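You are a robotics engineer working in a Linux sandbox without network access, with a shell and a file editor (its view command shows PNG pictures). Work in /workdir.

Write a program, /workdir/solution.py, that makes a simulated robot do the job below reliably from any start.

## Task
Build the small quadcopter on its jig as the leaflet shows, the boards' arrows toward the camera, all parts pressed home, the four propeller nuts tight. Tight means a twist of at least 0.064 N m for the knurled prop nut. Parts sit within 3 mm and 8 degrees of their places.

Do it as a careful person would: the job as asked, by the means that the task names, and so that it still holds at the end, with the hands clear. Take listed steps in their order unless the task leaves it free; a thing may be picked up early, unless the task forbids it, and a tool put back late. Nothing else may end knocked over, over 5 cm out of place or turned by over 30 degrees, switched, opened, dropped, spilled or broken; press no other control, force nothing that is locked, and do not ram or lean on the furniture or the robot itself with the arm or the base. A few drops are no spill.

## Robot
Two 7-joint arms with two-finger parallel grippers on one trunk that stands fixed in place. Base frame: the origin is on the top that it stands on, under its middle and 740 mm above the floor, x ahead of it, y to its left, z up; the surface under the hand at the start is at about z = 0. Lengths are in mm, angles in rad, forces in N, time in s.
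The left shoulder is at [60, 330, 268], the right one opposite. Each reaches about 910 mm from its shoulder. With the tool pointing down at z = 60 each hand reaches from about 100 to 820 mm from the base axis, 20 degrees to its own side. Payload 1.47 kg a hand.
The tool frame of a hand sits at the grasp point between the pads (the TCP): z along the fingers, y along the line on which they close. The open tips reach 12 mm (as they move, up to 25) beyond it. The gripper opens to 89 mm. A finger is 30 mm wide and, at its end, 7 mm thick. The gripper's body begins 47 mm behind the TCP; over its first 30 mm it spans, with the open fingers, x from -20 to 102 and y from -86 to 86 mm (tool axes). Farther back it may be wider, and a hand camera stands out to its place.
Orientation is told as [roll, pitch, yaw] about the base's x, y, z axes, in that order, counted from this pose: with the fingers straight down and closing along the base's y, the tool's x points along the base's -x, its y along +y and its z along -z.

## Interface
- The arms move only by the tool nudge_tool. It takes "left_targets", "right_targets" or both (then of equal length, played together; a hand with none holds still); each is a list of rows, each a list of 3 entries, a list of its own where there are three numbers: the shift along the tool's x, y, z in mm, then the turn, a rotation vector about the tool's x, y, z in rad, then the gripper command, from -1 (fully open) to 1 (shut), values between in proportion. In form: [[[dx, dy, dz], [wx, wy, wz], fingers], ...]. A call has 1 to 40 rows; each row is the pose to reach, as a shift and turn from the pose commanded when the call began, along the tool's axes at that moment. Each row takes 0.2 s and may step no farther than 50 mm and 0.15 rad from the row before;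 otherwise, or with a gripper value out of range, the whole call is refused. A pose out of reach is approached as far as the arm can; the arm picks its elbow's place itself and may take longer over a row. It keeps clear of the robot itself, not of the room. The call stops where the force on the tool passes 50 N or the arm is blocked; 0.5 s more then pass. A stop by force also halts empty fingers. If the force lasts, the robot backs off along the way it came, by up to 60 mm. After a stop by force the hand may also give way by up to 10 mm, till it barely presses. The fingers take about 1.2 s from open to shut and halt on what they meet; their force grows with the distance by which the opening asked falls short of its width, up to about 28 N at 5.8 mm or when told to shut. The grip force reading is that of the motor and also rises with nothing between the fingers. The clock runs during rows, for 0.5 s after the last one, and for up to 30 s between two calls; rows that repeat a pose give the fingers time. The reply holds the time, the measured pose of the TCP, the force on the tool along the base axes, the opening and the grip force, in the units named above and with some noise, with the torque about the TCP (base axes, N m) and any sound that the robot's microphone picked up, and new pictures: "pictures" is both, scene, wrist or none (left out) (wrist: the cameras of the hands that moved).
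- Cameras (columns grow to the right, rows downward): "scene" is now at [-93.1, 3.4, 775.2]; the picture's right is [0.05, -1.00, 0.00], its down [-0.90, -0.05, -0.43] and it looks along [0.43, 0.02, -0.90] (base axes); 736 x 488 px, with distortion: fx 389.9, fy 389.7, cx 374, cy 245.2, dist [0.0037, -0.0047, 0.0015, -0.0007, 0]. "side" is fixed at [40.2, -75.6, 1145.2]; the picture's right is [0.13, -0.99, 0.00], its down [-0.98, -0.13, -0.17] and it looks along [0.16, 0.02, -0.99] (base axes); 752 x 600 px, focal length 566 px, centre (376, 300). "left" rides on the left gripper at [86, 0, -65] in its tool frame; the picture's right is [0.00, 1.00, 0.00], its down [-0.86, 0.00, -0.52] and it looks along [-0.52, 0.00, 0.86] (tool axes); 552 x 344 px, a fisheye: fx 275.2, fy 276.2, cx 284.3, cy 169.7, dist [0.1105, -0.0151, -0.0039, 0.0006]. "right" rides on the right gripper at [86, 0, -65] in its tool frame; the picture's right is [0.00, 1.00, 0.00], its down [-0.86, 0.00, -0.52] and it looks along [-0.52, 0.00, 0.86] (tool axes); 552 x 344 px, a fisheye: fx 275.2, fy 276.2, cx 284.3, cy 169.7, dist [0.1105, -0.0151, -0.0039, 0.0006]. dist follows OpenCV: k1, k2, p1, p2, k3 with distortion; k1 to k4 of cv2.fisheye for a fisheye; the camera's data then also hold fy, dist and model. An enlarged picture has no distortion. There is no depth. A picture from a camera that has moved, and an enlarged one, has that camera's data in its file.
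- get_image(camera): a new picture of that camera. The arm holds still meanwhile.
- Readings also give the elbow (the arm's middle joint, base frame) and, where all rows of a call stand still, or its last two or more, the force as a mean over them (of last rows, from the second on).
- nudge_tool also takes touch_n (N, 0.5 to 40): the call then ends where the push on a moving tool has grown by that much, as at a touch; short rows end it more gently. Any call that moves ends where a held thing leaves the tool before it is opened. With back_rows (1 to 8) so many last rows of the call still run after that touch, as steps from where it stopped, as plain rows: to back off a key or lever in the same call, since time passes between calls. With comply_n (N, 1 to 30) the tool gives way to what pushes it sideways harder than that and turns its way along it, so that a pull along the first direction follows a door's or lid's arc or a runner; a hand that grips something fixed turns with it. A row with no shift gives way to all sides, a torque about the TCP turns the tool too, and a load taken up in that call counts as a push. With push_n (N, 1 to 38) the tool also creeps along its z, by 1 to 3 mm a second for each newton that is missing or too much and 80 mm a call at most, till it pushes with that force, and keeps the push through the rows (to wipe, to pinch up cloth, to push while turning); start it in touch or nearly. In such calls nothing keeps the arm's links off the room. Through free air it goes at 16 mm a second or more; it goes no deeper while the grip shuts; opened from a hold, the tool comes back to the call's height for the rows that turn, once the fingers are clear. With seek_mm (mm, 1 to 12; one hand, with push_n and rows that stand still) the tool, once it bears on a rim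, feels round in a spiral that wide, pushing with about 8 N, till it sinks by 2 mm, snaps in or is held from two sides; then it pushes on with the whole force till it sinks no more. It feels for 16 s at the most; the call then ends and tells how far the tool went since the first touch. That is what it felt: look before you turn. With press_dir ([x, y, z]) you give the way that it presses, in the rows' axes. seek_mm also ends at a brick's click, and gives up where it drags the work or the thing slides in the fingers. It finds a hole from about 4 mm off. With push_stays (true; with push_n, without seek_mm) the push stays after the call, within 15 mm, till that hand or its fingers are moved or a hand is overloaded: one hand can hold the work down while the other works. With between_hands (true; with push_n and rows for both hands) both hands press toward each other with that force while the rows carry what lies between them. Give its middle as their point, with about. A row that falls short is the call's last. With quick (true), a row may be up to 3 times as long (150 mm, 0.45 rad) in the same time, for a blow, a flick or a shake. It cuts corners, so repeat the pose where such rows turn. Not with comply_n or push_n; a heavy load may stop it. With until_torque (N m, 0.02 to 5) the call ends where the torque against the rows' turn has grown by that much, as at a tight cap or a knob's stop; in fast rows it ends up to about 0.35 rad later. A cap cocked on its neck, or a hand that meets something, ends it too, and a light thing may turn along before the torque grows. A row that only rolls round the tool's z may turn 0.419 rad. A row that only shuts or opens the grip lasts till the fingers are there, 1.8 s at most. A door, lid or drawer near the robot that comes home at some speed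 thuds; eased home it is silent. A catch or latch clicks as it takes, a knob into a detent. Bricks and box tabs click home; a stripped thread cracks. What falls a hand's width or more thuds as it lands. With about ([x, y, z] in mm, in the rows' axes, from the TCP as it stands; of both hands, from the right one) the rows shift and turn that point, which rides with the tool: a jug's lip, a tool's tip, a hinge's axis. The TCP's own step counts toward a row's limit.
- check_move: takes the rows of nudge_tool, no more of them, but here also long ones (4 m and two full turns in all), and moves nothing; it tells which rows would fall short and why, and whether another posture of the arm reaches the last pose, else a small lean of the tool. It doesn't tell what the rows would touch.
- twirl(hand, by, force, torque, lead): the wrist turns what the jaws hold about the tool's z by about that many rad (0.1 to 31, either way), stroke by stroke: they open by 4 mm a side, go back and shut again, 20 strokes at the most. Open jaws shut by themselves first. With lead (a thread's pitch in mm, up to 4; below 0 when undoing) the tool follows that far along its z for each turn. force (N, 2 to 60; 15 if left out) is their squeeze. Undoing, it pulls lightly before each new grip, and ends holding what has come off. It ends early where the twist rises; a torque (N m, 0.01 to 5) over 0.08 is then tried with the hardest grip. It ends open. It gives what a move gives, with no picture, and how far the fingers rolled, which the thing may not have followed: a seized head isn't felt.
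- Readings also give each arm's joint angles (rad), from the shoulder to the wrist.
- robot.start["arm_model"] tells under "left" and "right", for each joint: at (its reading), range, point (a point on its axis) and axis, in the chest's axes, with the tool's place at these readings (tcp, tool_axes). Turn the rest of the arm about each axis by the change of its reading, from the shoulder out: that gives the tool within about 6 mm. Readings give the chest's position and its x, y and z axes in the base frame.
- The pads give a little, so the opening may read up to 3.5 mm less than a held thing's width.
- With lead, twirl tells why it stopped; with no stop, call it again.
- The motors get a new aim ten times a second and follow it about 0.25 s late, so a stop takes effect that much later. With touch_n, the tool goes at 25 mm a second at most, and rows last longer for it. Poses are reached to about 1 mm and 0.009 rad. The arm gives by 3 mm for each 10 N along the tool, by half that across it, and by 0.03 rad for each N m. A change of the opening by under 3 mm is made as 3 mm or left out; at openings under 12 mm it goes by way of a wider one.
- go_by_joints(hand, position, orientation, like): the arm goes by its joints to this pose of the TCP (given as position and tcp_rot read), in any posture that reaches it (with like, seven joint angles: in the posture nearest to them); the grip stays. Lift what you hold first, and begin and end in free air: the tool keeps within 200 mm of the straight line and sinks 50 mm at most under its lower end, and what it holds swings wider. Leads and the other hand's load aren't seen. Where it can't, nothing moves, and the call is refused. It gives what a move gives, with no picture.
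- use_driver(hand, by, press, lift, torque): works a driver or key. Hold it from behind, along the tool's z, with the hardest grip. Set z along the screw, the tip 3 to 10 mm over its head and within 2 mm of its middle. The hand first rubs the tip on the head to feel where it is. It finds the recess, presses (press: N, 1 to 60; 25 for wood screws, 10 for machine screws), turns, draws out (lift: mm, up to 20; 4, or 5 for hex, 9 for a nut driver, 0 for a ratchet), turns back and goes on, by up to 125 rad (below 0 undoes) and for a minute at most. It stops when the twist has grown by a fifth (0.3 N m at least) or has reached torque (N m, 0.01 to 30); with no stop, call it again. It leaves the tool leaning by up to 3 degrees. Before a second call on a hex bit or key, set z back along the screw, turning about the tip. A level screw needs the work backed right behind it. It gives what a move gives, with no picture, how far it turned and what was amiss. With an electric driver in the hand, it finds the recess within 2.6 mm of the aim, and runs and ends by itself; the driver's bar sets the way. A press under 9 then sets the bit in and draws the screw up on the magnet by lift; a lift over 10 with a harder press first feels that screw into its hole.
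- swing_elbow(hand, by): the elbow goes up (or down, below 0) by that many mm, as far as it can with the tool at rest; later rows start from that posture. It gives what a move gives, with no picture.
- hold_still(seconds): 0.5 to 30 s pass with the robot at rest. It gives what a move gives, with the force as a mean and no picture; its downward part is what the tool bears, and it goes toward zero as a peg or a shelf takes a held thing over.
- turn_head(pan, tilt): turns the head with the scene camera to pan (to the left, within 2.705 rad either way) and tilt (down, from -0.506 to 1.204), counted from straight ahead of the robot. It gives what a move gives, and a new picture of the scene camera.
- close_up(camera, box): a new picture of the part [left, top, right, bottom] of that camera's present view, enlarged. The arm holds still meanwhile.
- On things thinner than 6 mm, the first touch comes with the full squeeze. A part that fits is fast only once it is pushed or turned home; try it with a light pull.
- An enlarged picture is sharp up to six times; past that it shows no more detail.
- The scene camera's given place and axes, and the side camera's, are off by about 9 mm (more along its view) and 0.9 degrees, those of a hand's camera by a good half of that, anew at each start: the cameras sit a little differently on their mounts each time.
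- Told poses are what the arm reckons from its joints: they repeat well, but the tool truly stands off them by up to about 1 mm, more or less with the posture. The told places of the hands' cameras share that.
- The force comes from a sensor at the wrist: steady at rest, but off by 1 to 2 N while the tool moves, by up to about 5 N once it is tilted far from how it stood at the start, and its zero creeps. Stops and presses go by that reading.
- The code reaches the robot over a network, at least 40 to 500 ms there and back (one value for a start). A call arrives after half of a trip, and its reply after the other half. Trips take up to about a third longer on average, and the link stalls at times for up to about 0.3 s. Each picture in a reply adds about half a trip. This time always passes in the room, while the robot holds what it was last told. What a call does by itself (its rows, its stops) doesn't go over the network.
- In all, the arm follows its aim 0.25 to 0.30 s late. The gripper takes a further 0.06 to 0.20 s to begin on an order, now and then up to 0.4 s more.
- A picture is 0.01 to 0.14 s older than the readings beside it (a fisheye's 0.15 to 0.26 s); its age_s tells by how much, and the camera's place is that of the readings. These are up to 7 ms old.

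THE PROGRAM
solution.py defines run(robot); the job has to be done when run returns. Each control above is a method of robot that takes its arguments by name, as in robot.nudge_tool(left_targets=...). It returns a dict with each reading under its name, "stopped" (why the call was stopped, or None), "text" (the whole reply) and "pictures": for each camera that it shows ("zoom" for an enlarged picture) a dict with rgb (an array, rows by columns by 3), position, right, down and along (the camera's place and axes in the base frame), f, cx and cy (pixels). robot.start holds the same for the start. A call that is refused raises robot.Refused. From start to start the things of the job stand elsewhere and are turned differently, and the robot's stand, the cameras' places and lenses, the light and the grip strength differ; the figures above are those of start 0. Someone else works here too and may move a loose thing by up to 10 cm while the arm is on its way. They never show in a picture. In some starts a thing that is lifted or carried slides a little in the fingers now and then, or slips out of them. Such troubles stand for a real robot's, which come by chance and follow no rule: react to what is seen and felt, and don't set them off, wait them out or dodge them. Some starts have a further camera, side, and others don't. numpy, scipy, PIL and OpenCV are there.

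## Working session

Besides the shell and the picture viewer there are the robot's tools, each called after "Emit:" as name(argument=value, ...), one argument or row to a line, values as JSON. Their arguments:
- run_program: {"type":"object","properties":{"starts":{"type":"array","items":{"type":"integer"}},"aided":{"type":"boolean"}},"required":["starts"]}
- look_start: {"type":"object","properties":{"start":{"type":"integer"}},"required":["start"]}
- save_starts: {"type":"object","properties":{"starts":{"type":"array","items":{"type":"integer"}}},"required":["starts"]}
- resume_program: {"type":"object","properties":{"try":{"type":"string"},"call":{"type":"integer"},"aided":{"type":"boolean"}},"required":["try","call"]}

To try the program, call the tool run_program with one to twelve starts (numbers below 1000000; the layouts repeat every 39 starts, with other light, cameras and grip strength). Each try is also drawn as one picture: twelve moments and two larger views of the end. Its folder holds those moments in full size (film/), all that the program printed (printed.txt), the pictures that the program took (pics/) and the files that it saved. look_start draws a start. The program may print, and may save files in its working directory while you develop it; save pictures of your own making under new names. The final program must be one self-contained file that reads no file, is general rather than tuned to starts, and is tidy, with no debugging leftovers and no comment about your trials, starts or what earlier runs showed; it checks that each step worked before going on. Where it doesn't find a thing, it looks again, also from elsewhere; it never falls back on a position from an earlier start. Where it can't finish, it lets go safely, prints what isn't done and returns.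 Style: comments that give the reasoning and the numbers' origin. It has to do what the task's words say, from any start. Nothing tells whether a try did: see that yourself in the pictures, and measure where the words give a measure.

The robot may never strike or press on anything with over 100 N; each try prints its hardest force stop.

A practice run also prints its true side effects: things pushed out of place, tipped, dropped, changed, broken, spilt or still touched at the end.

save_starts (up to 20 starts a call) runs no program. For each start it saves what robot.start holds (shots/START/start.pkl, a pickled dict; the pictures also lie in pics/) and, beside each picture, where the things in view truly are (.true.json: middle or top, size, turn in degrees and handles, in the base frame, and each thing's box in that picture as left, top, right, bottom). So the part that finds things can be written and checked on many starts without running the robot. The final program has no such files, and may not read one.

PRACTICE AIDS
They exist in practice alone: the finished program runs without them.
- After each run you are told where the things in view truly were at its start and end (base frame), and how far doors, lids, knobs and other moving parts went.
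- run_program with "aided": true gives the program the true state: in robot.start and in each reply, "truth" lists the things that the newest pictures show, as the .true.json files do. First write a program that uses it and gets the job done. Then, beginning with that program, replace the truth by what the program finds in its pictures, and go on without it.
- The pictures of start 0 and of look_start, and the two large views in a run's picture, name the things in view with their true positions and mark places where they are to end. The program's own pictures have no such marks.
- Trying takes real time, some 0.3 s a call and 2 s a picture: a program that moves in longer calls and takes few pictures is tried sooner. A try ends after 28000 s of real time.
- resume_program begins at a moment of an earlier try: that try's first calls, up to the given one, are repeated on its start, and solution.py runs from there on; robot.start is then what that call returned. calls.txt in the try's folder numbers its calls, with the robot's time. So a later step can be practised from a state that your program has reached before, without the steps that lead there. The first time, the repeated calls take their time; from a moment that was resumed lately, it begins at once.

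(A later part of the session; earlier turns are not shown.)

```bash
cd /workdir; cat src/10_geometry.py src/20_shapes.py
```

```text
import collections
import contextlib
import copy
import functools
import heapq
import itertools

import cv2
import numpy as np
from scipy import ndimage, spatial
from scipy.optimize import least_squares
from scipy.spatial.transform import Rotation

# ---------------------------------------------------------------------------------------------
# Poses: 4x4 matrices, lengths in mm.
# ---------------------------------------------------------------------------------------------

FINGERS_DOWN = np.diag([-1.0, 1.0, -1.0, 1.0])      # the tool's axes at roll = pitch = yaw = 0


def shift(x=0.0, y=0.0, z=0.0):
    pose = np.eye(4)
    pose[:3, 3] = x, y, z
    return pose


def turn(x=0.0, y=0.0, z=0.0):
    """The pose turned by this rotation vector."""
    pose = np.eye(4)
    pose[:3, :3] = cv2.Rodrigues(np.array([x, y, z], float))[0]
    return pose


def inverse(pose):
    back = np.eye(4)
    back[:3, :3] = pose[:3, :3].T
    back[:3, 3] = -pose[:3, :3].T @ pose[:3, 3]
    return back


def carry(pose, points):
    return np.asarray(points, float) @ pose[:3, :3].T + pose[:3, 3]


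def as_pose(step):
    """Six numbers (shift, rotation vector) as a pose."""
    return shift(*step[:3]) @ turn(*step[3:])


def as_step(pose):
    return np.r_[pose[:3, 3], Rotation.from_matrix(pose[:3, :3]).as_rotvec()]


def heading(pose):
    return np.arctan2(pose[1, 0], pose[0, 0])


def lean(pose):
    """Angle between the pose's z axis and the vertical."""
    return np.arccos(np.clip(pose[2, 2], -1.0, 1.0))


def about(point, motion):
    """The motion, carried out about this point instead of the origin."""
    return shift(*point) @ motion @ shift(*-np.asarray(point))


def levelled(tool):
    """The orientation with the fingers straight down that closes the same way as this tool."""
    return turn(z=np.arctan2(-tool[0, 1], tool[1, 1])) @ FINGERS_DOWN


def wrap(angle, period=2 * np.pi):
    return (angle + period / 2) % period - period / 2


def unit(vectors):
    return vectors / np.maximum(np.linalg.norm(vectors, axis=-1, keepdims=True), 1e-9)


# ---------------------------------------------------------------------------------------------
# Shapes: every thing is a few boxes and cylinders. They give the edges to look for in a picture,
# tell which edges are hidden, and serve for the clearance checks.
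# ---------------------------------------------------------------------------------------------

CORNERS = (1, 1), (1, -1), (-1, -1), (-1, 1)


class Solid:
    """A box or cylinder, maybe with a bore, along the z of its own pose.

    edges names those that show in pictures: t(op) and b(ottom), or the n(earer) and f(arther)
    of the two; s(ides); h (the bore's nearer rim).
    """

    def __init__(self, is_round, pose, half, bore, edges):
        self.is_round, self.pose, self.edges = is_round, pose, edges
        self.half = np.array(half, float)
        self.bore = None if bore is None else np.array(bore, float)
        self.back = inverse(pose)

    def moved(self, pose):
        return Solid(self.is_round, pose @ self.pose, self.half, self.bore, self.edges)

    def corners(self, margin=0.0):
        """The corners of its hull; a cylinder counts as a twelve-sided prism."""
        angle = np.arange(12) * np.pi / 6
        base = np.c_[np.cos(angle), np.sin(angle)] if self.is_round else np.array(CORNERS)
        return carry(self.pose, np.vstack([np.insert(base, 2, z, 1) for z in (-1, 1)])
                     * (self.half + margin))

    def rim(self, half, z, pitch):
        if self.is_round:
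            count = max(8, int(2 * np.pi * half[0] / pitch))
            angle = np.arange(count) * 2 * np.pi / count
            c, s = np.cos(angle), np.sin(angle)
            return [(np.c_[half[0] * c, half[0] * s, np.full(count, z)], np.c_[-s, c, 0 * c])]
        corners = [(half[0] * a, half[1] * b, z) for a, b in ((1, 1), (-1, 1), (-1, -1), (1, -1))]
        return [self._line(corners[i - 1], corners[i], pitch) for i in range(4)]

    @staticmethod
    def _line(start, end, pitch):
        along = np.subtract(end, start)
        count = max(1, int(np.linalg.norm(along) / pitch - 0.37))
        share = (np.arange(count)[:, None] + 1.0) / (count + 1)
        return start + share * along, np.tile(unit(along), (count, 1))

    def outline(self, eye, pitch):
        """Points on the edges, and the edges' directions, as seen from eye."""
        x, y, z = self.half
        ex, ey, ez = carry(self.back, eye)
        levels = {"t": z, "b": -z, "n": np.copysign(z, ez), "f": np.copysign(z, -ez), "h": np.copysign(z, ez)}
        curves = [curve for name, level in levels.items() if name in self.edges
                  for curve in self.rim(self.bore if name == "h" else self.half, level, pitch)]
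        if "s" in self.edges:
            feet = [(x, y), (-x, y), (-x, -y), (x, -y)]
            if self.is_round:
                spread = np.arccos(min(1.0, x / max(np.hypot(ex, ey), 1e-6)))
                feet = [(x * np.cos(a), x * np.sin(a))
                        for a in np.arctan2(ey, ex) + np.array([spread, -spread])]
            curves += [self._line((a, b, -z), (a, b, z), pitch) for a, b in feet]
        return [(carry(self.pose, p), t @ self.pose[:3, :3].T) for p, t in curves]

    def _crossing(self, half, start, ray):
        """Where rays enter and leave the endless prism of this cross-section."""
        if self.is_round:
            a = (ray[:, :2] ** 2).sum(1) + 1e-12
            b = (ray[:, :2] * start[:, :2]).sum(1)
            root = b * b - a * ((start[:, :2] ** 2).sum(1) - half[0] ** 2)
            gap = np.sqrt(np.abs(root)) * np.sign(root)
            return (-b - gap) / a, (-b + gap) / a
        ends = (np.array([-1, 1])[:, None, None] * half[:2] - start[:, :2]) / ray[:, :2]
        return ends.min(0).max(1), ends.max(0).min(1)

    def hides(self, points, eye):
        """Which points the solid hides from eye; it is shrunk a little to spare its own edges."""
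        start = carry(self.back, points)
        ray = carry(self.back, eye) - start + 1e-9
        near, far = self._crossing(self.half - 0.05, start, ray)
        ends = (np.array([[-1], [1]]) * (self.half[2] - 0.05) - start[:, 2]) / ray[:, 2]
        near = np.maximum(np.maximum(near, ends.min(0)), 0.0)
        far = np.minimum(np.minimum(far, ends.max(0)), 1.0)
        hit = near < far
        if self.bore is not None:
            enter, leave = self._crossing(self.bore + 0.05, start, ray)
            hit &= (enter > near) | (leave < far)
        return hit

    def distance(self, points):
        """How far points lie outside the solid (below 0: inside)."""
        p = np.abs(carry(self.back, points))
        if self.is_round:
            radial = np.hypot(p[:, 0], p[:, 1])
            out = np.c_[radial - self.half[0], p[:, 2] - self.half[2]]
            if self.bore is not None:
                out[:, 0] = np.maximum(out[:, 0], self.bore[0] - radial)
        else:
            out = p - self.half
        return np.linalg.norm(np.maximum(out, 0), axis=1) + np.minimum(out.max(1), 0)


def box(length, width, low, high, at=(0, 0), wall=None, edges="tbs"):
    half = np.array([length / 2, width / 2, (high - low) / 2])
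    bore = None if wall is None else half - wall
    return Solid(False, shift(*at, (low + high) / 2), half, bore, edges)


def cylinder(diameter, low, high, at=(0, 0), bore=None, edges="tbs"):
    half = diameter / 2, diameter / 2, (high - low) / 2
    return Solid(True, shift(*at, (low + high) / 2), half, bore and [bore / 2] * 3, edges)


def rod(start, end, diameter):
    """A cylinder between two points, reaching a radius beyond each."""
    along = np.subtract(end, start, dtype=float)
    tip = unit(np.cross([0, 0, 1], along + 1e-6)) * np.arccos(unit(along)[2])
    solid = cylinder(diameter, -diameter / 2, np.linalg.norm(along) + diameter / 2)
    return solid.moved(shift(*start) @ turn(*tip))


def placed(shape, pose):
    return [solid.moved(pose) for solid in shape]


def cloud_of(shape, pitch=2.0):
    """Points all over a shape's surface, about pitch apart."""
    points = []
    for solid in shape:
        spans = [np.linspace(-half, half, int(2 * half / pitch) + 2) for half in solid.half]
        inside = np.stack(np.meshgrid(*spans), -1).reshape(-1, 3)
        if solid.is_round:
            radius = np.hypot(inside[:, :1], inside[:, 1:2]) + 1e-9
            inside[:, :2] *= np.clip(radius, 0 if solid.bore is None else solid.bore[0],
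                                     solid.half[0]) / radius
        elif solid.bore is not None:
            inside = inside[(np.abs(inside[:, :2]) >= solid.bore[:2]).any(1)]
        inside = carry(solid.pose, inside)
        inside = inside[solid.distance(inside) > -0.1]
        points.append(inside[np.unique(np.rint(inside * 1.5 / pitch), axis=0, return_index=True)[1]])
    return np.vstack(points)


def visible_edges(shape, eye, pitch, screens=()):
    """Edge points and directions of a shape that eye sees; screens are other solids in the way."""
    curves = [curve for solid in shape for curve in solid.outline(eye, pitch)]
    points, tangents = (np.vstack(column) for column in zip(*curves))
    seen = np.ones(len(points), bool)
    for solid in list(shape) + list(screens):
        seen &= ~solid.hides(points, eye)
    return points, tangents, seen
```

```bash
cd /workdir; cat src/30_vision.py src/40_models.py
```

```text
# ---------------------------------------------------------------------------------------------
# Measuring: a shape is laid over the edges of enlarged pictures.
# ---------------------------------------------------------------------------------------------

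# The logarithms of red / green and blue / green of the table's wood under white light.
WOOD_RATIOS = np.array([0.21, -0.31])
# Middle and half width of a hue in degrees, and its least saturation. Glare pales the boards.
HUES = {"red": (0, 14, 0.42), "orange": (22, 14, 0.68), "yellow": (48, 13, 0.62), "green": (120, 38, 0.1),
        "teal": (173, 24, 0.25), "blue": (218, 25, 0.12), "purple": (278, 32, 0.1)}


def wood_colour(rgb, guess=WOOD_RATIOS, spread=0.12):
    """The softened picture, its colour ratios, and the commonest of them near the guess."""
    soft = cv2.GaussianBlur(np.asarray(rgb, np.float32), (0, 0), 1.0) + 4
    ratios = np.log(soft[..., ::2] / soft[..., 1:2])
    counts, *bins = np.histogram2d(*(ratios[::2, ::2] - guess).reshape(-1, 2).T,
                                   bins=31, range=[(-0.2, 0.2)] * 2)
    casts = np.stack(np.meshgrid(*[(b[1:] + b[:-1]) / 2 for b in bins], indexing="ij"), -1)
    counts = (ndimage.gaussian_filter(counts, 1.5) + 1) * np.exp(-(casts ** 2).sum(2) / 2 / spread ** 2)
    return soft, ratios, guess + casts.reshape(-1, 2)[counts.argmax()]


class View:
    """An enlarged (so undistorted) picture.

    correction moves the told camera to where it is, screens are solids that block the sight,
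    and wood is the table's colour as this camera usually shows it.
    """

    def __init__(self, picture, correction=np.eye(4), screens=(), wood=WOOD_RATIOS):
        told = shift(*picture["position"])
        axes = np.column_stack([picture["right"], picture["down"], picture["along"]])
        told[:3, :3] = Rotation.from_matrix(axes).as_matrix()
        self.pose = correction @ told
        self.eye = self.pose[:3, 3]
        self.f = picture["f"]
        self.centre = np.array([picture["cx"], picture["cy"]]) - 0.5
        self.rgb = np.asarray(picture["rgb"], np.float32)
        self.size = np.array(self.rgb.shape[1::-1])
        self.smooth = cv2.GaussianBlur(self.rgb, (0, 0), 0.8)
        rows = cv2.blur(self.smooth, (5, 1))
        self.noise = np.median(np.linalg.norm(rows[2:] - rows[:-2], axis=2)) / 2     # the slope of plain patches
        self.screens, self.wood = list(screens), wood
        self._fields, self._tints = {}, None

    def project(self, points):
        p = (np.asarray(points, float) - self.eye) @ self.pose[:3, :3]
        return self.centre + self.f * p[..., :2] / np.maximum(p[..., 2:], 1.0)

    def on_level(self, pixels, z):
        """The points at height z that show at these pixels."""
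        flat = (np.asarray(pixels, float) - self.centre) / self.f
        rays = np.concatenate([flat, np.ones(flat.shape[:-1] + (1,))], -1) @ self.pose[:3, :3].T
        return self.eye + rays * (z - self.eye[2]) / rays[..., 2:]

    def scale(self, point):
        """Pixels for a millimetre at that point."""
        return self.f / np.linalg.norm(point - self.eye)

    def shows(self, pixels, margin=0):
        return np.all((pixels >= margin) & (pixels <= self.size - 1 - margin), axis=-1)

    def lookup(self, mask, points):
        """A mask's values at these points; False outside the picture."""
        pixels = self.project(points)
        u, v = np.moveaxis(np.clip(np.rint(pixels), 0, self.size - 1).astype(int), -1, 0)
        return mask[v, u] & self.shows(pixels)

    def covered(self, solids, margin=0.0):
        """The mask of what these solids cover, each taken as convex and widened by margin mm."""
        mask = np.zeros(self.size[::-1], np.uint8)
        for solid in solids:
            corners = solid.corners(margin)
            if np.all((corners - self.eye) @ self.pose[:3, 2] > 5):
                hull = cv2.convexHull(np.clip(self.project(corners), -9000, 9000).astype(np.int32))
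                cv2.fillConvexPoly(mask, hull, 1)
        return mask > 0

    def speckled(self, points, margin):
        """The mask of what lies within margin mm of these points; unlike covered, it keeps holes open."""
        mask = np.zeros(self.size[::-1], np.uint8)
        pixels = self.project(points)
        mask[tuple(np.rint(pixels[self.shows(pixels)]).astype(int).T[::-1])] = 1
        size = 2 * round(margin * self.scale(self.on_level(self.size / 2, 0))) + 1
        return cv2.dilate(mask, np.ones((size, size))) > 0

    def sample(self, pixels):
        where = np.asarray(pixels, np.float32)
        grid = where.reshape(-1, where.shape[-2] if where.ndim > 2 else 1, 2)
        colours = cv2.remap(self.smooth, grid, None, cv2.INTER_LINEAR,
                            borderMode=cv2.BORDER_REPLICATE)
        return colours.reshape(where.shape[:-1] + (3,))

    def edge_field(self, shrink):
        """The edges' directions as doubled angles (complex, length up to 1) in a shrunk picture.

        Contrast counts relative to brightness, so that an edge in shadow weighs as much.
        """
        if shrink not in self._fields:
            soft = np.log(cv2.GaussianBlur(self.rgb, (0, 0), 0.4 + 0.45 * shrink) + 20)
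            soft = soft[::shrink, ::shrink]
            gx, gy = (cv2.Sobel(soft, cv2.CV_32F, a, 1 - a, scale=1 / 8) for a in (1, 0))
            weight = 1 / ((gx * gx + gy * gy).sum(2) + 0.05 ** 2)
            self._fields[shrink] = ((gx + 1j * gy) ** 2).sum(2) * weight
        return self._fields[shrink]

    def tint(self, name):
        """The mask of a colour. The table's wood serves as the reference for light and cast."""
        if self._tints is None:
            soft, ratios, table = wood_colour(self.rgb, self.wood, 0.06)
            wood = (np.linalg.norm(ratios - table, axis=2) < 0.13).astype(np.float32)
            small = cv2.resize(np.dstack([wood * soft[..., 1], wood]), None, fx=0.125, fy=0.125,
                               interpolation=cv2.INTER_AREA)
            small = cv2.GaussianBlur(small, (0, 0), 4) + 0.02 * small.mean((0, 1)) + 1e-6
            light = cv2.resize(small[..., 0] / small[..., 1], tuple(self.size))
            balance = np.exp(np.insert(WOOD_RATIOS - table, 1, 0)).astype(np.float32)
            hue, strength, value = cv2.split(cv2.cvtColor(soft * balance, cv2.COLOR_RGB2HSV))
            self._tints = {key: (np.abs(wrap(hue - middle, 360)) < span) & (strength > least)
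                           for key, (middle, span, least) in HUES.items()}
            self._tints.update(pale=(strength < 0.22) & (value > 0.95 * light), wood=wood > 0,
                               black=value < 0.8 * light, grey=strength < 0.3,
                               busy=cv2.GaussianBlur(np.abs(self.edge_field(1)), (0, 0), 3) > 0.15,
                               dark=((strength < 0.22) | self._tints["blue"]) & (value < 1.05 * light))
        return self._tints[name]

    def edges_of(self, shape, pose, pitch):
        """The shape's visible edge points (its own frame), their pixels and normals."""
        back = inverse(pose)
        points, tangents, seen = visible_edges(shape, carry(back, self.eye), pitch,
                                               placed(self.screens, back))
        pixels = self.project(carry(pose, points))
        run = self.project(carry(pose, points + 0.05 * tangents)) - pixels
        # An edge that points at the camera has no direction in the picture.
        seen &= np.linalg.norm(run, axis=1) > 0.015 * self.scale(pose[:3, 3])
        seen &= self.shows(pixels, 4)
        return points[seen], pixels[seen], unit(run[seen])[:, ::-1] * [1, -1]

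    def nearest_edges(self, pixels, normals, reach):
        """For each pixel, how far along its normal the likeliest edge lies (nan: none)."""
        offsets = np.arange(-int(reach) - 2, int(reach) + 3)
        line = pixels[:, None] + offsets[:, None] * normals[:, None]
        aside = normals[:, None, ::-1] * [1, -1]
        profile = sum(self.sample(line + k * aside) for k in (-2, -1, 0, 1, 2)) / 5
        slope = np.linalg.norm(profile[:, 2:] - profile[:, :-2], axis=2) / 2
        before, here, after = slope[:, :-2], slope[:, 1:-1], slope[:, 2:]
        contrast = here / (profile[:, 2:-2].mean(2) + 20)
        peak = (here > before) & (here >= after) & (contrast > 0.02) & (here > 3 * self.noise)
        where = offsets[2:-2] + 0.5 * (after - before) / np.maximum(2 * here - before - after, 1e-6)
        merit = peak * contrast / (contrast + 0.05) * np.exp(-2 * (np.clip(where / reach, -3, 3)) ** 2)
        rows, best = np.arange(len(pixels)), merit.argmax(1)
        return np.where(merit[rows, best] > 0, where[rows, best], np.nan)


class Slider:
    """Slides outlines that lie about a place over a view, by up to reach mm in steps of about grain mm."""

    def __init__(self, view, place, reach, grain):
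        self.view, self.grain = view, grain
        self.shrink = max(1, int(round(view.scale(place) * grain)))
        self.span = int(reach * view.scale(place) / self.shrink) + 1
        self.field = np.pad(view.edge_field(self.shrink), self.span + 1)

    def scores(self, shape, pose):
        """For each shift (rows by columns), how many of the outline's points lie on edges; and of how many."""
        _, pixels, normals = self.view.edges_of(shape, pose, 4 * self.grain)
        size = 2 * self.span + 1
        total = np.zeros((size, size), np.complex64)
        wanted = ((normals[:, 0] - 1j * normals[:, 1]) ** 2).astype(np.complex64)
        for (u, v), direction in zip(np.rint(pixels / self.shrink).astype(int) + 1, wanted):
            total += self.field[v:v + size, u:u + size] * direction
        return total.real, len(pixels)


def search(view, shape, poses, reach, grain=0.5):
    """Slides each pose over its level by up to reach mm; gives (score, pose), the best first."""
    slider, found = Slider(view, poses[0][:3, 3], reach, grain), []
    for pose in poses:
        scores, count = slider.scores(shape, pose)
        if count >= 10:
            v, u = np.unravel_index(scores.argmax(), scores.shape)
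            middle = carry(pose, np.mean([solid.pose[:3, 3] for solid in shape], 0))
            moved = view.on_level(view.project(middle) + slider.shrink * (np.array([u, v]) - slider.span), middle[2])
            found.append((scores[v, u] / count, shift(*(moved - middle)) @ pose))
    return sorted(found, key=lambda entry: -entry[0])


def search_in_space(views, shape, poses, place, reach, grain):
    """The same with several views, for poses about one place that may also be shifted in height.

    A short outline meets edges by chance more readily, so the score grows with the root of the length.
    """
    shifts = grid_of(*[np.arange(-reach, reach + grain, grain)] * 3)
    shifts = shifts[np.linalg.norm(shifts, axis=1) < reach]
    sliders, found = [Slider(view, place, 1.4 * reach, grain) for view in views], []
    cells = [np.clip(np.rint((view.project(place + shifts) - view.project(place)) / slider.shrink).astype(int)
                     + slider.span, 0, 2 * slider.span).T for view, slider in zip(views, sliders)]
    for pose in poses:
        maps, counts = zip(*(slider.scores(shape, pose) for slider in sliders))
        scores = sum(one[v, u] for one, (u, v) in zip(maps, cells)) / np.sqrt(sum(counts) + 10)
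        found.append((scores.max(), shift(*shifts[scores.argmax()]) @ pose))
    return found


# share: how much of the outline lies on edges. hits: how many of its points. info: the inverse covariance.
Fit = collections.namedtuple("Fit", "pose share hits info")


def refine(views, shape, pose, slack, axes=None, start=None, reaches=(1.6, 1.0, 0.6, 0.4, 0.4), pitch=1.0):
    """Fits the pose to the edges of the views.

    slack: how far it may lie from the given pose, as three shifts and three turns along axes
    (by default the base's axes at the shape's origin). start: a better first guess.
    reaches: how far, in mm, edges are looked for in each round.
    """
    axes = shift(*pose[:3, 3]) if axes is None else axes
    local, probes = inverse(axes) @ pose, np.diag([0.02] * 3 + [0.0005] * 3)
    # The arm stands about a millimetre off its told pose, so each of several views has a shift of its own.
    slack = np.r_[slack, np.full(3 * len(views), 1.0 if len(views) > 1 else 1e-3)]
    unknowns = np.zeros(len(slack))
    if start is not None:
        unknowns[:6] = as_step(inverse(axes) @ start @ inverse(local))
    for reach in reaches:
        info, pull, hits, total = np.zeros((len(slack),) * 2), np.zeros(len(slack)), 0, 0
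        for i, view in enumerate(views):
            mix = np.eye(6, len(slack))
            mix[:3, 6 + 3 * i:9 + 3 * i] = np.eye(3)
            step = mix @ unknowns
            pose = axes @ as_pose(step) @ local
            points, pixels, normals = view.edges_of(shape, pose, pitch)
            if not len(points):
                continue
            scale = view.scale(carry(pose, points.mean(0)))
            span = max(2.0, reach * scale)
            error = view.nearest_edges(pixels, normals, span)
            weight = np.nan_to_num(np.clip(1 - (error / span) ** 2, 0, 1) ** 2)
            hits += np.sum(np.abs(error) < max(1.0, 0.25 * scale))
            total += len(points)
            slopes = np.column_stack([
                ((view.project(carry(axes @ as_pose(step + probe) @ local, points)) - pixels)
                 * normals).sum(1) / probe.sum() for probe in probes]) @ mix
            # Neighbouring points share their errors, so each counts as no better than 0.3 mm.
            weight /= max(1.0, 0.3 * scale) ** 2
            info += slopes.T @ (slopes * weight[:, None])
            pull += slopes.T @ (np.nan_to_num(error) * weight)
        unknowns += np.linalg.solve(info + np.diag(slack ** -2.0), pull - unknowns / slack ** 2)
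    return Fit(axes @ as_pose(unknowns[:6]) @ local, hits / max(total, 20), hits, info[:6, :6])


def best_fit(view, shape, poses, reach, slack, axes=None):
    """The fit from the first pose if it convinces; else the best from all, each slid by up to reach.

    One picture hardly tells a shift along its sight, so a fit has to earn each millimetre that
    it lies from the first pose, a sideways one more than one in height.
    """
    def worth(fit):
        x, y, z = (fit.pose - poses[0])[:3, 3]
        return fit.share - 0.04 * np.hypot(x, y) - 0.015 * abs(z)

    fits = [refine([view], shape, poses[0], slack, axes)]
    if fits[0].share < 0.75:
        starts = search(view, shape, poses[:1], reach, 0.3) + search(view, shape, poses[1:] or poses, reach, 0.3)[:4]
        fits += [refine([view], shape, start, slack, axes) for _, start in starts]
    return max(fits, key=worth)


# ---------------------------------------------------------------------------------------------
# The kit, as measured in enlarged pictures. The frame's origin is the middle of its top face,
# x toward the camera's pocket. A part's origin is the middle of its underside, as it is mounted.
# ---------------------------------------------------------------------------------------------

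MOTORS = [(60.0 * a, 66.0 * b) for a, b in CORNERS]
STACK_PINS = [(15.25 * a, 15.25 * b) for a, b in CORNERS]
STANDOFFS = (40.0, 0.0), (-40.0, 0.0)
FRAME_HEIGHT = 21.4                 # of the frame's top face above the table
PLATE_HEIGHT = 8.7                  # of the jig's plate and of the rack's
PEG_HEIGHT = 15.4                   # of the propellers on their rack


def frame_shape():
    shape = [box(23.7, 23.7, 0, 7, (66, 0), 1.08, "tbsh"),              # camera pocket
             box(16.7, 22.7, 0, 7, (-60, 0), 1.08, "tbsh"),             # receiver pocket
             cylinder(13.5, 0, 13.2, (-88, 0), 8, "bs"),                # antenna socket
             cylinder(12.66, 12.2, 14, (-88, 0), 9.45, "th")]
    for at in MOTORS:
        shape += [cylinder(31, -3, 0, at, edges="t"), cylinder(23, 3, 14.3, at, edges="ts"),
                  cylinder(20, 13.3, 16, at, edges="t"), cylinder(5, 16, 32.5, at, edges="s"),
                  cylinder(3, 32, 34, at, edges="t")]
    for at in STACK_PINS:
        shape += [cylinder(6, 0, 2.4, at, edges="t"), cylinder(3, 2.4, 31.5, at, edges="s"),
                  cylinder(1.6, 31, 33, at, edges="t")]
    for at in STANDOFFS:
        shape += [cylinder(7.5, 0, 36.2, at), cylinder(5, 36.2, 42.5, at, edges="s"),
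                  cylinder(3, 42, 44, at, edges="t")]
    return shape


def jig_shape():
    """The frame's plates and the jig under them. They only serve as obstacles."""
    shape = [box(156, 168, -FRAME_HEIGHT, -13), box(24, 212, -FRAME_HEIGHT, -13),
             box(180, 29, -4, 0, (-9, 0)), box(42, 42, -4, 0)]
    shape += [box(178, 15, -4, 0).moved(turn(z=np.arctan2(y, x))) for x, y in MOTORS[:2]]
    return shape + [cylinder(31, -13, 0, at) for at in MOTORS]


def board_shape():
    shape = [box(38, 38, 3.9, 5.4, edges="n")]
    return shape + [cylinder(7.5, 0, 9, at, 3.7, "nh") for at in STACK_PINS]


def guard_shape():
    """The wall flares toward its upper rim."""
    shape = [cylinder(86, 0, 26, bore=82.3, edges="b"), cylinder(88.3, 26, 30, bore=86, edges="th"),
             cylinder(82.5, 0, 0.1, bore=82.3, edges="h"), cylinder(28.6, 0, 12, bore=24.1, edges="tbh")]
    spoke = box(27, 3.75, 0, 3, (27.7, 0), edges="t")
    return shape + [spoke.moved(turn(z=i * np.pi / 2)) for i in range(4)]


def ring_of(radius, z, count=12):
    angle = (np.arange(count) + 0.5) * 2 * np.pi / count
    return np.c_[radius * np.cos(angle), radius * np.sin(angle), np.full(count, z)]


def grid_of(xs, ys, zs):
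    return np.array(list(itertools.product(xs, ys, zs)), float)


class Kind:
    """A kind of part.

    colours: names of colours, each with the points where it shows; the first is the plainest.
    lying: the same for when it lies any other way, if they differ.
    rests: the poses in which it is laid out, the usual one first.
    period: the turn about its z after which it looks the same; 0 if it is round.
    sides: (turn about its z, width, height of the fingertips) for each way to close the fingers on it.
    press: if it snaps in, the heights of the fingertips where they shut and where they press it.
    """

    def __init__(self, name, shape, colours, period, sides, press=None, rests=(np.eye(4),), lying=None):
        self.name, self.shape, self.colours, self.rests, self.period = name, shape, colours, rests, period
        self.sides, self.press, self.lying = sides, press, lying or colours
        self.cloud = cloud_of(shape)
        self.middle = (self.cloud.min(0) + self.cloud.max(0)) / 2
        self.radius = np.hypot(*((self.cloud - self.middle) @ rests[0][:2, :3].T).T).max()

    def marks(self, pose):
        """Its colours with the points where they show at this pose."""
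        return [(colour, carry(pose, spots))
                for colour, spots in (self.lying if lean(pose) > 0.3 else self.colours).items()]

    def lowest(self, pose):
        return carry(pose, self.cloud)[:, 2].min()

    def grounded(self, pose):
        """The pose with the same turn that stands on the table, with the middle over the origin."""
        return shift(*-carry(pose, self.middle)[:2], -self.lowest(pose)) @ pose

    def attitudes(self, step):
        """Its turns from upright to upside down, about step rad apart, but for turns about the vertical."""
        for tilt in np.arange(0, 3.15, step):
            count = max(1, 4 * round(np.pi / 2 * np.sin(tilt) / step))
            for spin in range(max(1, round(count * self.period / 2 / np.pi))):
                yield turn(y=tilt) @ turn(z=spin * 2 * np.pi / count)


def all_round(ways, width, tips, first=0.0):
    return [(first + way * 2 * np.pi / ways, width, tips) for way in range(ways)]


def board(name, colour):
    """The colour shows best along the edges, between the grommets."""
    spots = np.vstack([grid_of((-17.5, 17.5), (-9, -5, 5, 9), [5.4]),
                       grid_of((-9, -5, 5, 9), (-17.5, 17.5), [5.4])])
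    return Kind(name, board_shape(), {colour: spots}, np.pi / 2, all_round(4, 38, 1.2))


def propeller(colour):
    """The twisted blades have no fixed outline, so only the hub's edges count. Its underside is countersunk."""
    shape = [cylinder(13.7, 0.4, 8.5, bore=5.6, edges="fs"), cylinder(12.7, 8.5, 9, bore=5.6, edges="th"),
             cylinder(12.7, 0, 0.4, bore=7.3, edges="bh"), cylinder(8, 0.8, 0.9, bore=5.6, edges="h"),
             box(31, 12, 1, 8, (22.5, 0), edges=""), box(31, 12, 1, 8, (-22.5, 0), edges="")]
    spots = np.vstack([grid_of((-33, -27, -21, -15, 15, 21, 27, 33), [0], [4.5]), ring_of(4.7, 9, 4)])
    return Kind(colour + " propeller", shape, {colour: spots}, np.pi, all_round(2, 13.7, 1.0),
                rests=[shift(z=PEG_HEIGHT), np.eye(4)])


FRAME, JIG = frame_shape(), jig_shape()
ON_ITS_SIDE = turn(y=np.pi / 2)

BOARDS = board("speed control board", "green"), board("flight control board", "blue"), board("video board", "purple")
PROPELLERS = ORANGE_PROPELLER, TEAL_PROPELLER = propeller("orange"), propeller("teal")
CAMERA = Kind(
    "camera",
    [box(19, 19, 0, 20.6)]
    + placed([cylinder(12, 9.5, 17.5), cylinder(10, 17, 18.5, edges="t")], shift(z=13.5) @ ON_ITS_SIDE),
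    {"red": grid_of((-6, 0, 6), (-6, 0, 6), [20.6])},
    2 * np.pi, all_round(2, 19, 10.0), press=(26, 20.6),
    lying={"red": grid_of((-6, 0), (-6, 6), (3, 10, 17))})
RECEIVER = Kind(
    "receiver",
    [box(12, 18, 0, 18)],
    {"pale": grid_of((-3, 3), (-6.5, -4.5, 4.5, 6.5), [18])},
    np.pi, all_round(2, 18, 9.0), press=(23.5, 18), rests=[shift(z=6) @ ON_ITS_SIDE, np.eye(4)],
    lying={"pale": grid_of([-3], (-5, 0, 5), (4, 9, 14))})
ANTENNA = Kind(
    "antenna",
    [cylinder(6.5, 0.7, 15.3, edges="bs"), cylinder(12, 15.3, 27), cylinder(10, 27, 28.2, edges="t"),
     cylinder(4, 28.2, 50, edges="s"), cylinder(16.6, 52.9, 63), cylinder(10, 50, 66, edges="tb")],
    {"green": grid_of([-7], (-4, 0, 4), (55, 58, 61)), "black": grid_of([-3], (-2.5, 2.5), (19, 23))},
    0, all_round(24, 16.6, 50.0), press=(71.5, 66),
    rests=[shift(z=z) @ turn(y=np.radians(angle)) for z, angle in ((4.6, 86), (3.4, 75), (16, 97.5), (13, 86))])
GUARD = Kind(
    "guard",
    guard_shape(),
    {"dark": np.vstack([ring_of(43.5, 30), ring_of(13.2, 12, 8)])},
    np.pi / 2, all_round(24, 28.6, 4.0), press=(8.5, 3))       # the fingers shut on its hub, over the spokes
NUT = Kind(
    "nut",
    [cylinder(16.3, 3, 14, bore=5.6, edges="tbsh"), cylinder(12.8, 0, 14, bore=5.6, edges="bsh")],
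    {"pale": ring_of(5.5, 14, 8)},
    0, all_round(24, 16.3, 3.0), lying={"busy": grid_of((-3, 3), (-3, 3), (5, 11))})
DECK = Kind(
    "deck",
    [box(98.2, 36, 0, 3.5), box(66, 36, 3.5, 14, wall=1.55, edges="tbsh")]
    + [cylinder(8, 0, 3.5, at, 5.9, "h") for at in STANDOFFS],
    {"yellow": np.vstack([grid_of((-27, -9, 9, 27), (-17, 17), [13.5]), grid_of((-32, 32), (-8, 8), [13.5])])},
    np.pi, all_round(2, 36, 1.5) + all_round(2, 66, 5.0, np.pi / 2),
    press=(19.5, 3.5),                                          # on the floor of its pocket
    lying={"dark": grid_of((-45, -27, -9, 9, 27, 45), (-11, 11), [0])})
BATTERY = Kind(
    "battery",
    [box(60, 30, 0, 22.9, edges="bs"), box(58.7, 30, 22, 23, edges="t"), box(48.9, 29.9, 22, 23, edges="t")],
    {"pale": grid_of((-20, -10, 0, 10, 20), (-10, 10), [23]), "dark": grid_of((-27, 27), (-9, 0, 9), [23])},
    np.pi, all_round(2, 30, 13.0) + all_round(2, 60, 13.0, np.pi / 2), press=(28.5, 23),
    lying={"grey": grid_of((-24, -8, 8, 24), (-9, 9), (5, 18))})
KINDS = (*BOARDS, *PROPELLERS, CAMERA, RECEIVER, ANTENNA, GUARD, NUT, DECK, BATTERY)

LEAFLET = placed([box(428, 306, -3, 0, (0, 153))], turn(z=np.pi / 2) @ turn(x=np.pi / 3))


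class Seat:
    """Where a part belongs on the frame.

    guide: the height of the pins, shaft or pocket that lead it there.
    ways: into how many equal turns about its z it fits there alike, counted from angle.
    push: the force with which it is led down in the fingers.
    let_go: how far above its place it may be when they open.
    rest: how far above its place it then stands. A catch holds it 1.4 mm up till it is pressed.
    aside: how far along the frame from its middle it is pressed.
    """

    def __init__(self, kind, at, height, guide, ways, angle=0.0, push=14, let_go=3.0, rest=0.0, aside=0.0):
        self.kind, self.entry, self.push, self.let_go, self.aside = kind, guide - height, push, let_go, aside
        self.rest = 1.4 if kind.press else rest
        self.poses = [shift(*at, height) @ turn(z=angle + i * 2 * np.pi / ways) for i in range(ways)]
        self.name = f"{kind.name} at x {at[0]:.0f}, y {at[1]:.0f} of the frame"


# The leaflet's steps in their order. It shows the guards' spokes along the diagonals, the blades
# across the frame, and teal propellers front left and rear right.
SEATS = [
    *(Seat(kind, (0, 0), 2.4 + 9 * i, 33, 1) for i, kind in enumerate(BOARDS)),
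    # Over the receiver's middle the shut fingers would graze the rear standoff.
    Seat(RECEIVER, (-60, 0), 0, 7, 2, aside=-4),
    Seat(CAMERA, (66, 0), 0, 7, 1),
    # The antenna hangs in slanted fingers, where a harder push would swing it.
    Seat(ANTENNA, (-88, 0), 0, 14, 24, push=8),
    # A guard that is pushed over its motor's edge cocks and wedges; let go there, it slides down.
    *(Seat(GUARD, at, 0, 16, 4, np.pi / 4, push=4, let_go=16.5) for at in MOTORS),
    *(Seat(TEAL_PROPELLER if x * y > 0 else ORANGE_PROPELLER, (x, y), 16, 34, 2, np.pi / 2) for x, y in MOTORS),
    # A nut drops onto its thread six turns above its place.
    *(Seat(NUT, at, 25, 34, 24, push=10, let_go=8.2, rest=4.8) for at in MOTORS),
    Seat(DECK, (0, 0), 36.2, 44, 2),
    Seat(BATTERY, (0, 0), 40.9, 50.2, 2, let_go=3.5),
]


class Part:
    """One part, at a pose; merit tells how well it matched there. One that has fallen may lie anyhow."""

    def __init__(self, kind, pose, merit=1.0, fallen=False):
        self.kind, self.pose, self.merit, self.fallen = kind, pose, merit, fallen
        self.measured = False               # whether the pose comes from close views

    def centre(self):
        return carry(self.pose, self.kind.middle)

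    def is_lying(self):
        return lean(self.pose) > 0.3

    def lies_about(self, rest, tolerance):
        """Whether it lies as in that pose, but for a turn about the vertical."""
        return self.pose[2, :3] @ rest[2, :3] > np.cos(tolerance)

    def shape(self):
        return placed(self.kind.shape, self.pose)

    def cloud(self):
        return carry(self.pose, self.kind.cloud)
```

```bash
cd /workdir; cat src/45_finding.py
```

```text
# ---------------------------------------------------------------------------------------------
# Finding things: colour tells where to look, the edges tell whether it is there.
# ---------------------------------------------------------------------------------------------

def blobs(view, mask, size, level, most=14):
    """Where patches of a mask, about size mm across, lie at that height; the clearest first."""
    sigma = size / 3 * view.scale(view.on_level(view.size / 2, level))
    shrink = max(1, int(sigma / 2))
    mask = cv2.blur(mask.astype(np.float32), (shrink, shrink))[::shrink, ::shrink]
    inner, outer = (cv2.GaussianBlur(mask, (0, 0), k * sigma / shrink) for k in (1, 2))
    standing_out = inner - outer
    peaks = np.argwhere((standing_out == ndimage.maximum_filter(standing_out, 7)) & (standing_out > 0.03))
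    peaks = peaks[np.argsort(-standing_out[tuple(peaks.T)])][:most]
    return view.on_level(shrink * peaks[:, ::-1], level)


def colour_share(view, kind, pose):
    """How fully a part at this pose shows its colours; three of four spots count as all."""
    return np.prod([min(1.0, 1.3 * view.lookup(view.tint(colour), spots).mean()) for colour, spots in kind.marks(pose)])


def period_of(kind, pose):
    """The turn about the vertical after which a part in this pose looks the same; 0 if any does."""
    return kind.period if abs(pose[2, 2]) > 0.999 or (kind is RECEIVER and abs(pose[2, 0]) > 0.999) else 2 * np.pi


def headings(kind, pose, step):
    """Turns that move a part's rim by step mm, over one period."""
    period = period_of(kind, pose)
    count = max(1, int(period * kind.radius / step))
    return np.arange(count) * period / count


def match(view, kind, poses, reach, grain):
    """The best of these poses, slid by up to reach mm, with its merit from edges and colour."""
    found = [(score * (0.25 + 0.75 * colour_share(view, kind, pose)), pose)
             for score, pose in search(view, kind.shape, poses, reach, grain)]
    return max(found, key=lambda entry: entry[0], default=(0.0, poses[0]))


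def swivelled(kind, pose, angles):
    """The pose turned about the vertical through the part's middle."""
    return [about(carry(pose, kind.middle), turn(z=angle)) @ pose for angle in angles]


def locate(view, kind, poses, reach):
    """(merit, pose) of a part that lies within reach of one of these poses, in two rounds."""
    pose = match(view, kind, poses, reach, 0.6)[1]
    angles = np.arange(-4, 5) * 0.5 / kind.radius if period_of(kind, pose) else [0]
    return match(view, kind, swivelled(kind, pose, angles), 2.0, 0.3)


def sightings(view, kind, rests, wanted, ignored=np.False_):
    """Parts of a kind that a view may show in one of these rests.

    wanted tells which places are worth a try, and the pixels of the mask ignored propose none.
    """
    grain = max(0.7, 1.0 / view.scale(view.on_level(view.size / 2, 0)))
    found = []
    for rest in rests:
        colour, spots = kind.marks(rest)[0]
        middle, size = spots.mean(0), np.sort(np.ptp(spots[:, :2], axis=0)).mean() + 6
        places = blobs(view, view.tint(colour) & ~ignored, size, middle[2])
        for place in places[wanted(places)]:
            poses = [shift(*place) @ turn(z=angle) @ shift(*-middle) @ rest for angle in headings(kind, rest, 4.0)]
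            merit, pose = match(view, kind, poses, 3 + 0.3 * size, grain)
            # The first rest is the usual one; another has to fit clearly better.
            found.append(Part(kind, pose, merit if rest is rests[0] else 0.9 * merit))
    return found


def find_frame(view):
    """(merit, pose) of the frame. Two of its red motor caps, side by side, propose a pose.

    From afar its two ends look alike.
    """
    best = 0.0, None
    caps = blobs(view, view.tint("red"), 22, FRAME_HEIGHT + 16)
    for (first, second), i in itertools.product(itertools.permutations(caps, 2), range(4)):
        a, b = np.array(MOTORS[i - 1]), np.array(MOTORS[i])
        if abs(np.linalg.norm(second - first) - np.linalg.norm(b - a)) > 6:
            continue
        angle = np.arctan2(*(second - first)[1::-1]) - np.arctan2(*(b - a)[::-1])
        pose = shift(*(first + second) / 2) @ turn(z=angle) @ shift(*-(a + b) / 2, -16)
        if view.lookup(view.tint("red"), carry(pose, np.c_[MOTORS, np.full(4, 16)])).sum() >= 3:
            best = max([best] + search(view, FRAME, [pose], 5, 1.0), key=lambda entry: entry[0])
    return best


def home_in(view, shape, pose, reach, depth):
    """(score, pose) of the frame in the view of a camera whose own place is not known yet.

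    It may show up to reach mm aside, and depth mm nearer or farther than the camera is told.
    """
    sight = unit(pose[:3, 3] - view.eye)
    for share, (farther, angle) in itertools.product((1, 0.5, 0.2), ((depth, 0), (0, 0.08))):
        poses = [shift(*sight * farther * step) @ pose @ turn(z=angle * step) for step in np.linspace(-share, share, 9)]
        score, pose = (search(view, shape, poses, reach * share ** 2 + 3, 0.5 + 0.5 * share) or [(0.0, pose)])[0]
    return score, pose


def find_leaflet(view, table):
    """The leaflet's pose. It stands about 200 mm behind the table's origin, under the frame.

    Its paper and print are less brown than the table, the wall and the boxes round it.
    """
    sheet, pose = LEAFLET[0], table @ shift(-200)
    for step in (16, 8, 4, 2):
        rims = [np.vstack([points for points, _ in sheet.rim(sheet.half, 0, 15)]) * (1 + side * (step + 1) / sheet.half)
                for side in (-1, 1)]
        poses = [pose @ shift(x, y) @ turn(z=angle / 200) for x, y, angle in step * grid_of(*[range(-4, 5)] * 3)]
        pixels = view.project([carry(pose @ sheet.pose, rims) for pose in poses])
        red, _, blue = np.moveaxis(view.sample(pixels) + 5, -1, 0)
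        contrast = np.clip(-np.diff(np.log(blue / red), axis=1), -0.25, 0.25)
        pose = poses[np.argmax((contrast * view.shows(pixels[:, 1:])).sum((1, 2)))]
    return pose


def arrow_turn(view, pose):
    """(clearness, turn) that brings a board's x along its white arrow.

    The arrow spans from (8, +-6) to (17, 0). Each row and column of the pattern sums to
    nothing, so only slanted edges score, and chips and glare do not.
    """
    spots = grid_of(np.arange(8.5, 17.1, 0.5), np.arange(-6, 6.1, 0.5), [5.8])
    pattern = 1.0 * (np.abs(spots[:, 1]) < (17 - spots[:, 0]) * 6 / 9).reshape(18, -1)
    pattern -= pattern.mean(0)
    pattern -= pattern.mean(1)[:, None]
    colours = np.array([view.sample(view.project(carry(pose @ turn(z=i * np.pi / 2), spots))) for i in range(4)])
    light = np.log(colours.min(2) + 10)
    light = np.maximum(light, np.median(light))                # dark chips count as plain board
    scores = light @ pattern.ravel() / np.sum(pattern ** 2)
    return scores.max() - max(0.0, np.sort(scores)[-2]), turn(z=scores.argmax() * np.pi / 2)


def top_mark(view, kind, pose):
    """How clearly a view shows what marks a part's top: 1 and more is clear. None if it cannot tell.

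    The marks are a board's arrow, the receiver's LED and the dark bands of the battery's label.
    """
    def colours(*spots):
        return view.sample(view.project(carry(pose, grid_of(*spots)))) + 5

    if unit(view.eye - pose[:3, 3]) @ pose[:3, 2] < 0.2:
        return None
    if kind is RECEIVER:
        red, green, blue = colours(range(-4, 5), range(-7, 8), [18.3]).T
        greenness = np.log(2 * green / (red + blue))
        return (np.sort(greenness)[-5] - np.median(greenness)) / 0.17
    if kind is BATTERY:
        label, bands = (np.median(colours((-x, x), range(-12, 13, 3), [23])) for x in (21, 27))
        return np.log(label / bands) / 0.35
    return arrow_turn(view, pose)[0] / 0.15 if kind in BOARDS else None


def along_blades(view, kind, pose):
    """A propeller's pose, turned to where its colour lies round the hub."""
    angles = np.radians(np.arange(-30, 31))
    radii = np.r_[-34:-11, 12:35]
    points = np.stack([np.outer(np.cos(angles), radii), np.outer(np.sin(angles), radii),
                       np.full((len(angles), len(radii)), 4.5)], -1)
    weight = view.lookup(view.tint(*kind.colours), carry(pose, points)).sum(1)
    return pose @ turn(z=weight @ angles / max(1, weight.sum()))


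def overlap(first, second):
    """Whether two sightings claim the same spot. Only the antenna or a fallen part may lie on another kind."""
    apart = np.linalg.norm(first.centre() - second.centre())
    on_top = first.kind is not second.kind and any(part.kind is ANTENNA or part.fallen for part in (first, second))
    if on_top or apart > first.kind.radius + second.kind.radius:
        return False
    if first.kind is second.kind and apart < 0.7 * first.kind.radius:
        return True
    for one, other in ((first, second), (second, first)):
        footprint = cv2.convexHull(other.cloud()[:, :2].astype(np.float32))
        if cv2.pointPolygonTest(footprint, tuple(one.centre()[:2]), True) > -4:
            return True
    return False


def fallen_pose(kind, place, views):
    """The fit of a part that lies anyhow within 27 mm of a place, from three views or more.

    All its turns are tried coarsely and the best ones finely. Most parts look much alike from
    several sides, so the winner is also tried turned by quarters.
    """
    def colourfulness(pose):
        shares = [[min(1.0, 1.3 * view.lookup(view.tint(colour), carry(pose, spots)).mean())
                   for colour, spots in kind.lying.items()] for view in views]
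        return 0.25 + 0.75 * np.prod(shares, axis=1).mean()

    def best_of(poses, reach, grain):
        found = search_in_space(views, kind.shape, poses, carry(poses[0], kind.middle), reach, grain)
        return [pose for score, pose in sorted(found, key=lambda entry: -entry[0] * colourfulness(entry[1]))]

    def fitted(pose, height=3.0, tilt=0.1):
        return refine(views, kind.shape, pose, (3, 3, height, tilt, tilt, 0.1), shift(*carry(pose, kind.middle)),
                      reaches=(3, 2.5, 2, 1.5, 1, 0.6, 0.4))

    def worth(fit):
        marks = [mark for mark in (top_mark(view, kind, fit.pose) for view in views) if mark is not None]
        return (np.sqrt(fit.share * fit.hits) * colourfulness(fit.pose) * (kind.lowest(fit.pose) > -4)
                * (0.85 + 0.15 * np.clip(max(marks, default=1), 0, 2)))

    def flat(pose):
        """The fit with the nearest face level, and on the table or a plate if it is near one."""
        up = pose[:3, np.abs(pose[2, :3]).argmax()]
        axis = np.cross(up * np.sign(up[2]), [0, 0, 1])
        pose = about(carry(pose, kind.middle), turn(*unit(axis) * np.arcsin(np.linalg.norm(axis)))) @ pose
        drop = min(kind.lowest(pose), kind.lowest(pose) - PLATE_HEIGHT, key=abs)
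        return fitted(shift(z=-drop) @ pose, 0.01, 0.002) if abs(drop) < 4.4 else fitted(pose, tilt=0.002)

    step, grain = np.pi / (12 if kind.radius < 40 else 18), 0.6 + kind.radius / 60
    poses = [shift(*place) @ turn(z=angle) @ attitude @ shift(*-kind.middle)
             for attitude in kind.attitudes(step) for angle in headings(kind, attitude, step * kind.radius)]
    fits = []
    for pose in best_of(poses, 27, grain)[:10]:
        near = [about(carry(pose, kind.middle), turn(*by)) @ pose for by in grid_of(*[(-0.09, 0, 0.09)] * 3)]
        fits.append(fitted(best_of(near, 4 * grain, grain / 2)[0]))
    best = max(fits, key=worth).pose
    fits += [fitted(best @ about(kind.middle * [0, 0, 1], turn(*quarters)))
             for quarters in Rotation.create_group("O").as_rotvec()]
    fits.sort(key=worth, reverse=True)
    # Lying flat is the rule; a tilted pose has to fit clearly better.
    lying_flat = max((flat(fit.pose) for fit in fits[:8]), key=worth)
    fit = fits[0] if worth(fits[0]) > 1.1 * worth(lying_flat) else lying_flat
    # Of the turns about its z that look alike, the one with x lowest is taken, as in the usual rests.
    spins = np.arange(0, 6.28, kind.period or 0.01)
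    return fit._replace(pose=min((fit.pose @ turn(z=spin) for spin in spins), key=lambda pose: pose[2, 0]))


def measure(part, views):
    """Refines a loose part's pose from close views. Tells whether it is known well enough now."""
    kind, view = part.kind, views[-1]
    if part.fallen:
        if len(views) < 3:
            return False
        fit = fallen_pose(kind, part.centre(), views)
        part.pose = along_blades(view, kind, fit.pose) if kind in PROPELLERS else fit.pose
        if kind in BOARDS and not part.is_lying():
            part.pose = part.pose @ max((arrow_turn(view, part.pose) for view in views), key=lambda entry: entry[0])[1]
        # True parts reach 0.75 and more, the hub of a propeller 0.58.
        return fit.share > (0.5 if kind in PROPELLERS else 0.66)
    if kind is ANTENNA:
        # It may lie with an end on something; two views tell its height and slope.
        head = kind.colours["green"].mean(0)
        level = shift(*carry(part.pose, head)) @ turn(z=np.arctan2(part.pose[1, 2], part.pose[0, 2]))
        fits = []
        for rest in kind.rests:
            start = level @ shift(*-carry(rest, head)[:2], -level[2, 3]) @ rest
            pose = locate(view, kind, swivelled(kind, start, np.arange(-3, 4) * 0.07), 10)[1]
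            fits.append(refine(views, kind.shape, pose, (0.5, 3, 3, 0.05, 0.08, 0.001) * np.array([6, 1, 1, 1, 1, 1]),
                               pose @ shift(z=33), reaches=(3, 2, 1.5, 1, 0.6, 0.4)))
        fit = max(fits, key=lambda fit: fit.share)
        part.pose = fit.pose
        return len(views) > 1 and fit.share > 0.5
    poses = swivelled(kind, part.pose, np.arange(-2, 3) * 2.5 / kind.radius)
    if kind is RECEIVER:
        # From afar, a standing one looks much like a lying one.
        poses += [shift(*part.centre()[:2]) @ turn(z=angle) @ kind.grounded(rest)
                  for rest in kind.rests for angle in headings(kind, rest, 2.0)]
    pose = locate(view, kind, poses, 4)[1]
    fit = refine([view], kind.shape, pose, (2, 2, 0.3, 0.003, 0.003, 0.05 if kind.period else 0.001))
    part.pose = fit.pose
    if fit.share < (0.55 if colour_share(view, kind, fit.pose) > 0.3 else 0.75):
        return False
    if kind in PROPELLERS:
        part.pose = along_blades(view, kind, along_blades(view, kind, part.pose))
    if kind in BOARDS:
        part.pose = part.pose @ arrow_turn(view, part.pose)[1]
    if kind is RECEIVER:
        part.pose = max((part.pose @ about(kind.middle, turn(x=i * np.pi / 2)) for i in range(4)),
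                        key=lambda pose: top_mark(view, kind, pose) or 0)
    return kind not in (*BOARDS, RECEIVER) or (top_mark(view, kind, part.pose) or 0) > 1


def hand_eye(shots, shape, frame):
    """The hand camera's error and the frame's pose that agree best with (tool pose, picture) shots, or None."""
    def mount(error):
        return HAND_CAMERA @ as_pose(error) @ inverse(HAND_CAMERA)

    def mismatch(unknowns):
        pose = as_pose([*unknowns[6:9], 0, 0, unknowns[9]])
        # The camera is told to within about 8 mm and 0.01 rad; the table is the base's level.
        terms = [unknowns[:6] / [8, 8, 8, 0.01, 0.01, 0.01], [(unknowns[8] - FRAME_HEIGHT) / 0.2]]
        for tool, in_camera, weights in sights:
            seen = tool @ mount(unknowns[:6]) @ in_camera
            terms.append(weights @ np.r_[(seen - pose)[:3, 3], as_step(seen @ inverse(pose))[3:]])
        return np.concatenate(terms)

    unknowns = np.r_[np.zeros(6), frame[:2, 3], FRAME_HEIGHT, heading(frame)]
    for attempt in range(4):
        frame, sights = as_pose([*unknowns[6:9], 0, 0, unknowns[9]]), []
        for tool, picture in shots:
            camera = tool @ mount(unknowns[:6])
            view = View(picture, camera @ inverse(tool))
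            start = frame if attempt else home_in(view, shape, frame, 60, 30)[1]
            fit = refine([view], shape, start, (4, 4, 4, 0.02, 0.02, 0.03), reaches=(2, 1.5, 1, 0.7, 0.5, 0.5))
            if fit.share > 0.45:
                # The arm's own pose is good to about 0.4 mm and 0.002 rad.
                spread = np.linalg.inv(fit.info + 1e-6 * np.eye(6)) + np.diag([0.4] * 3 + [0.002] * 3) ** 2
                sights.append((tool, inverse(camera) @ fit.pose, np.linalg.inv(np.linalg.cholesky(spread))))
        unknowns = least_squares(mismatch, unknowns, loss="soft_l1", f_scale=2.0).x
    if len(sights) < 3:
        return None
    frame, error = as_pose([*unknowns[6:9], 0, 0, unknowns[9]]), mount(unknowns[:6])
    # These close views also tell the frame's front from its rear.
    views = [View(picture, tool @ error @ inverse(tool)) for tool, picture in shots]
    return error, max(frame, frame @ turn(z=np.pi),
                      key=lambda pose: sum(search(view, shape, [pose], 1)[0][0] for view in views))
```

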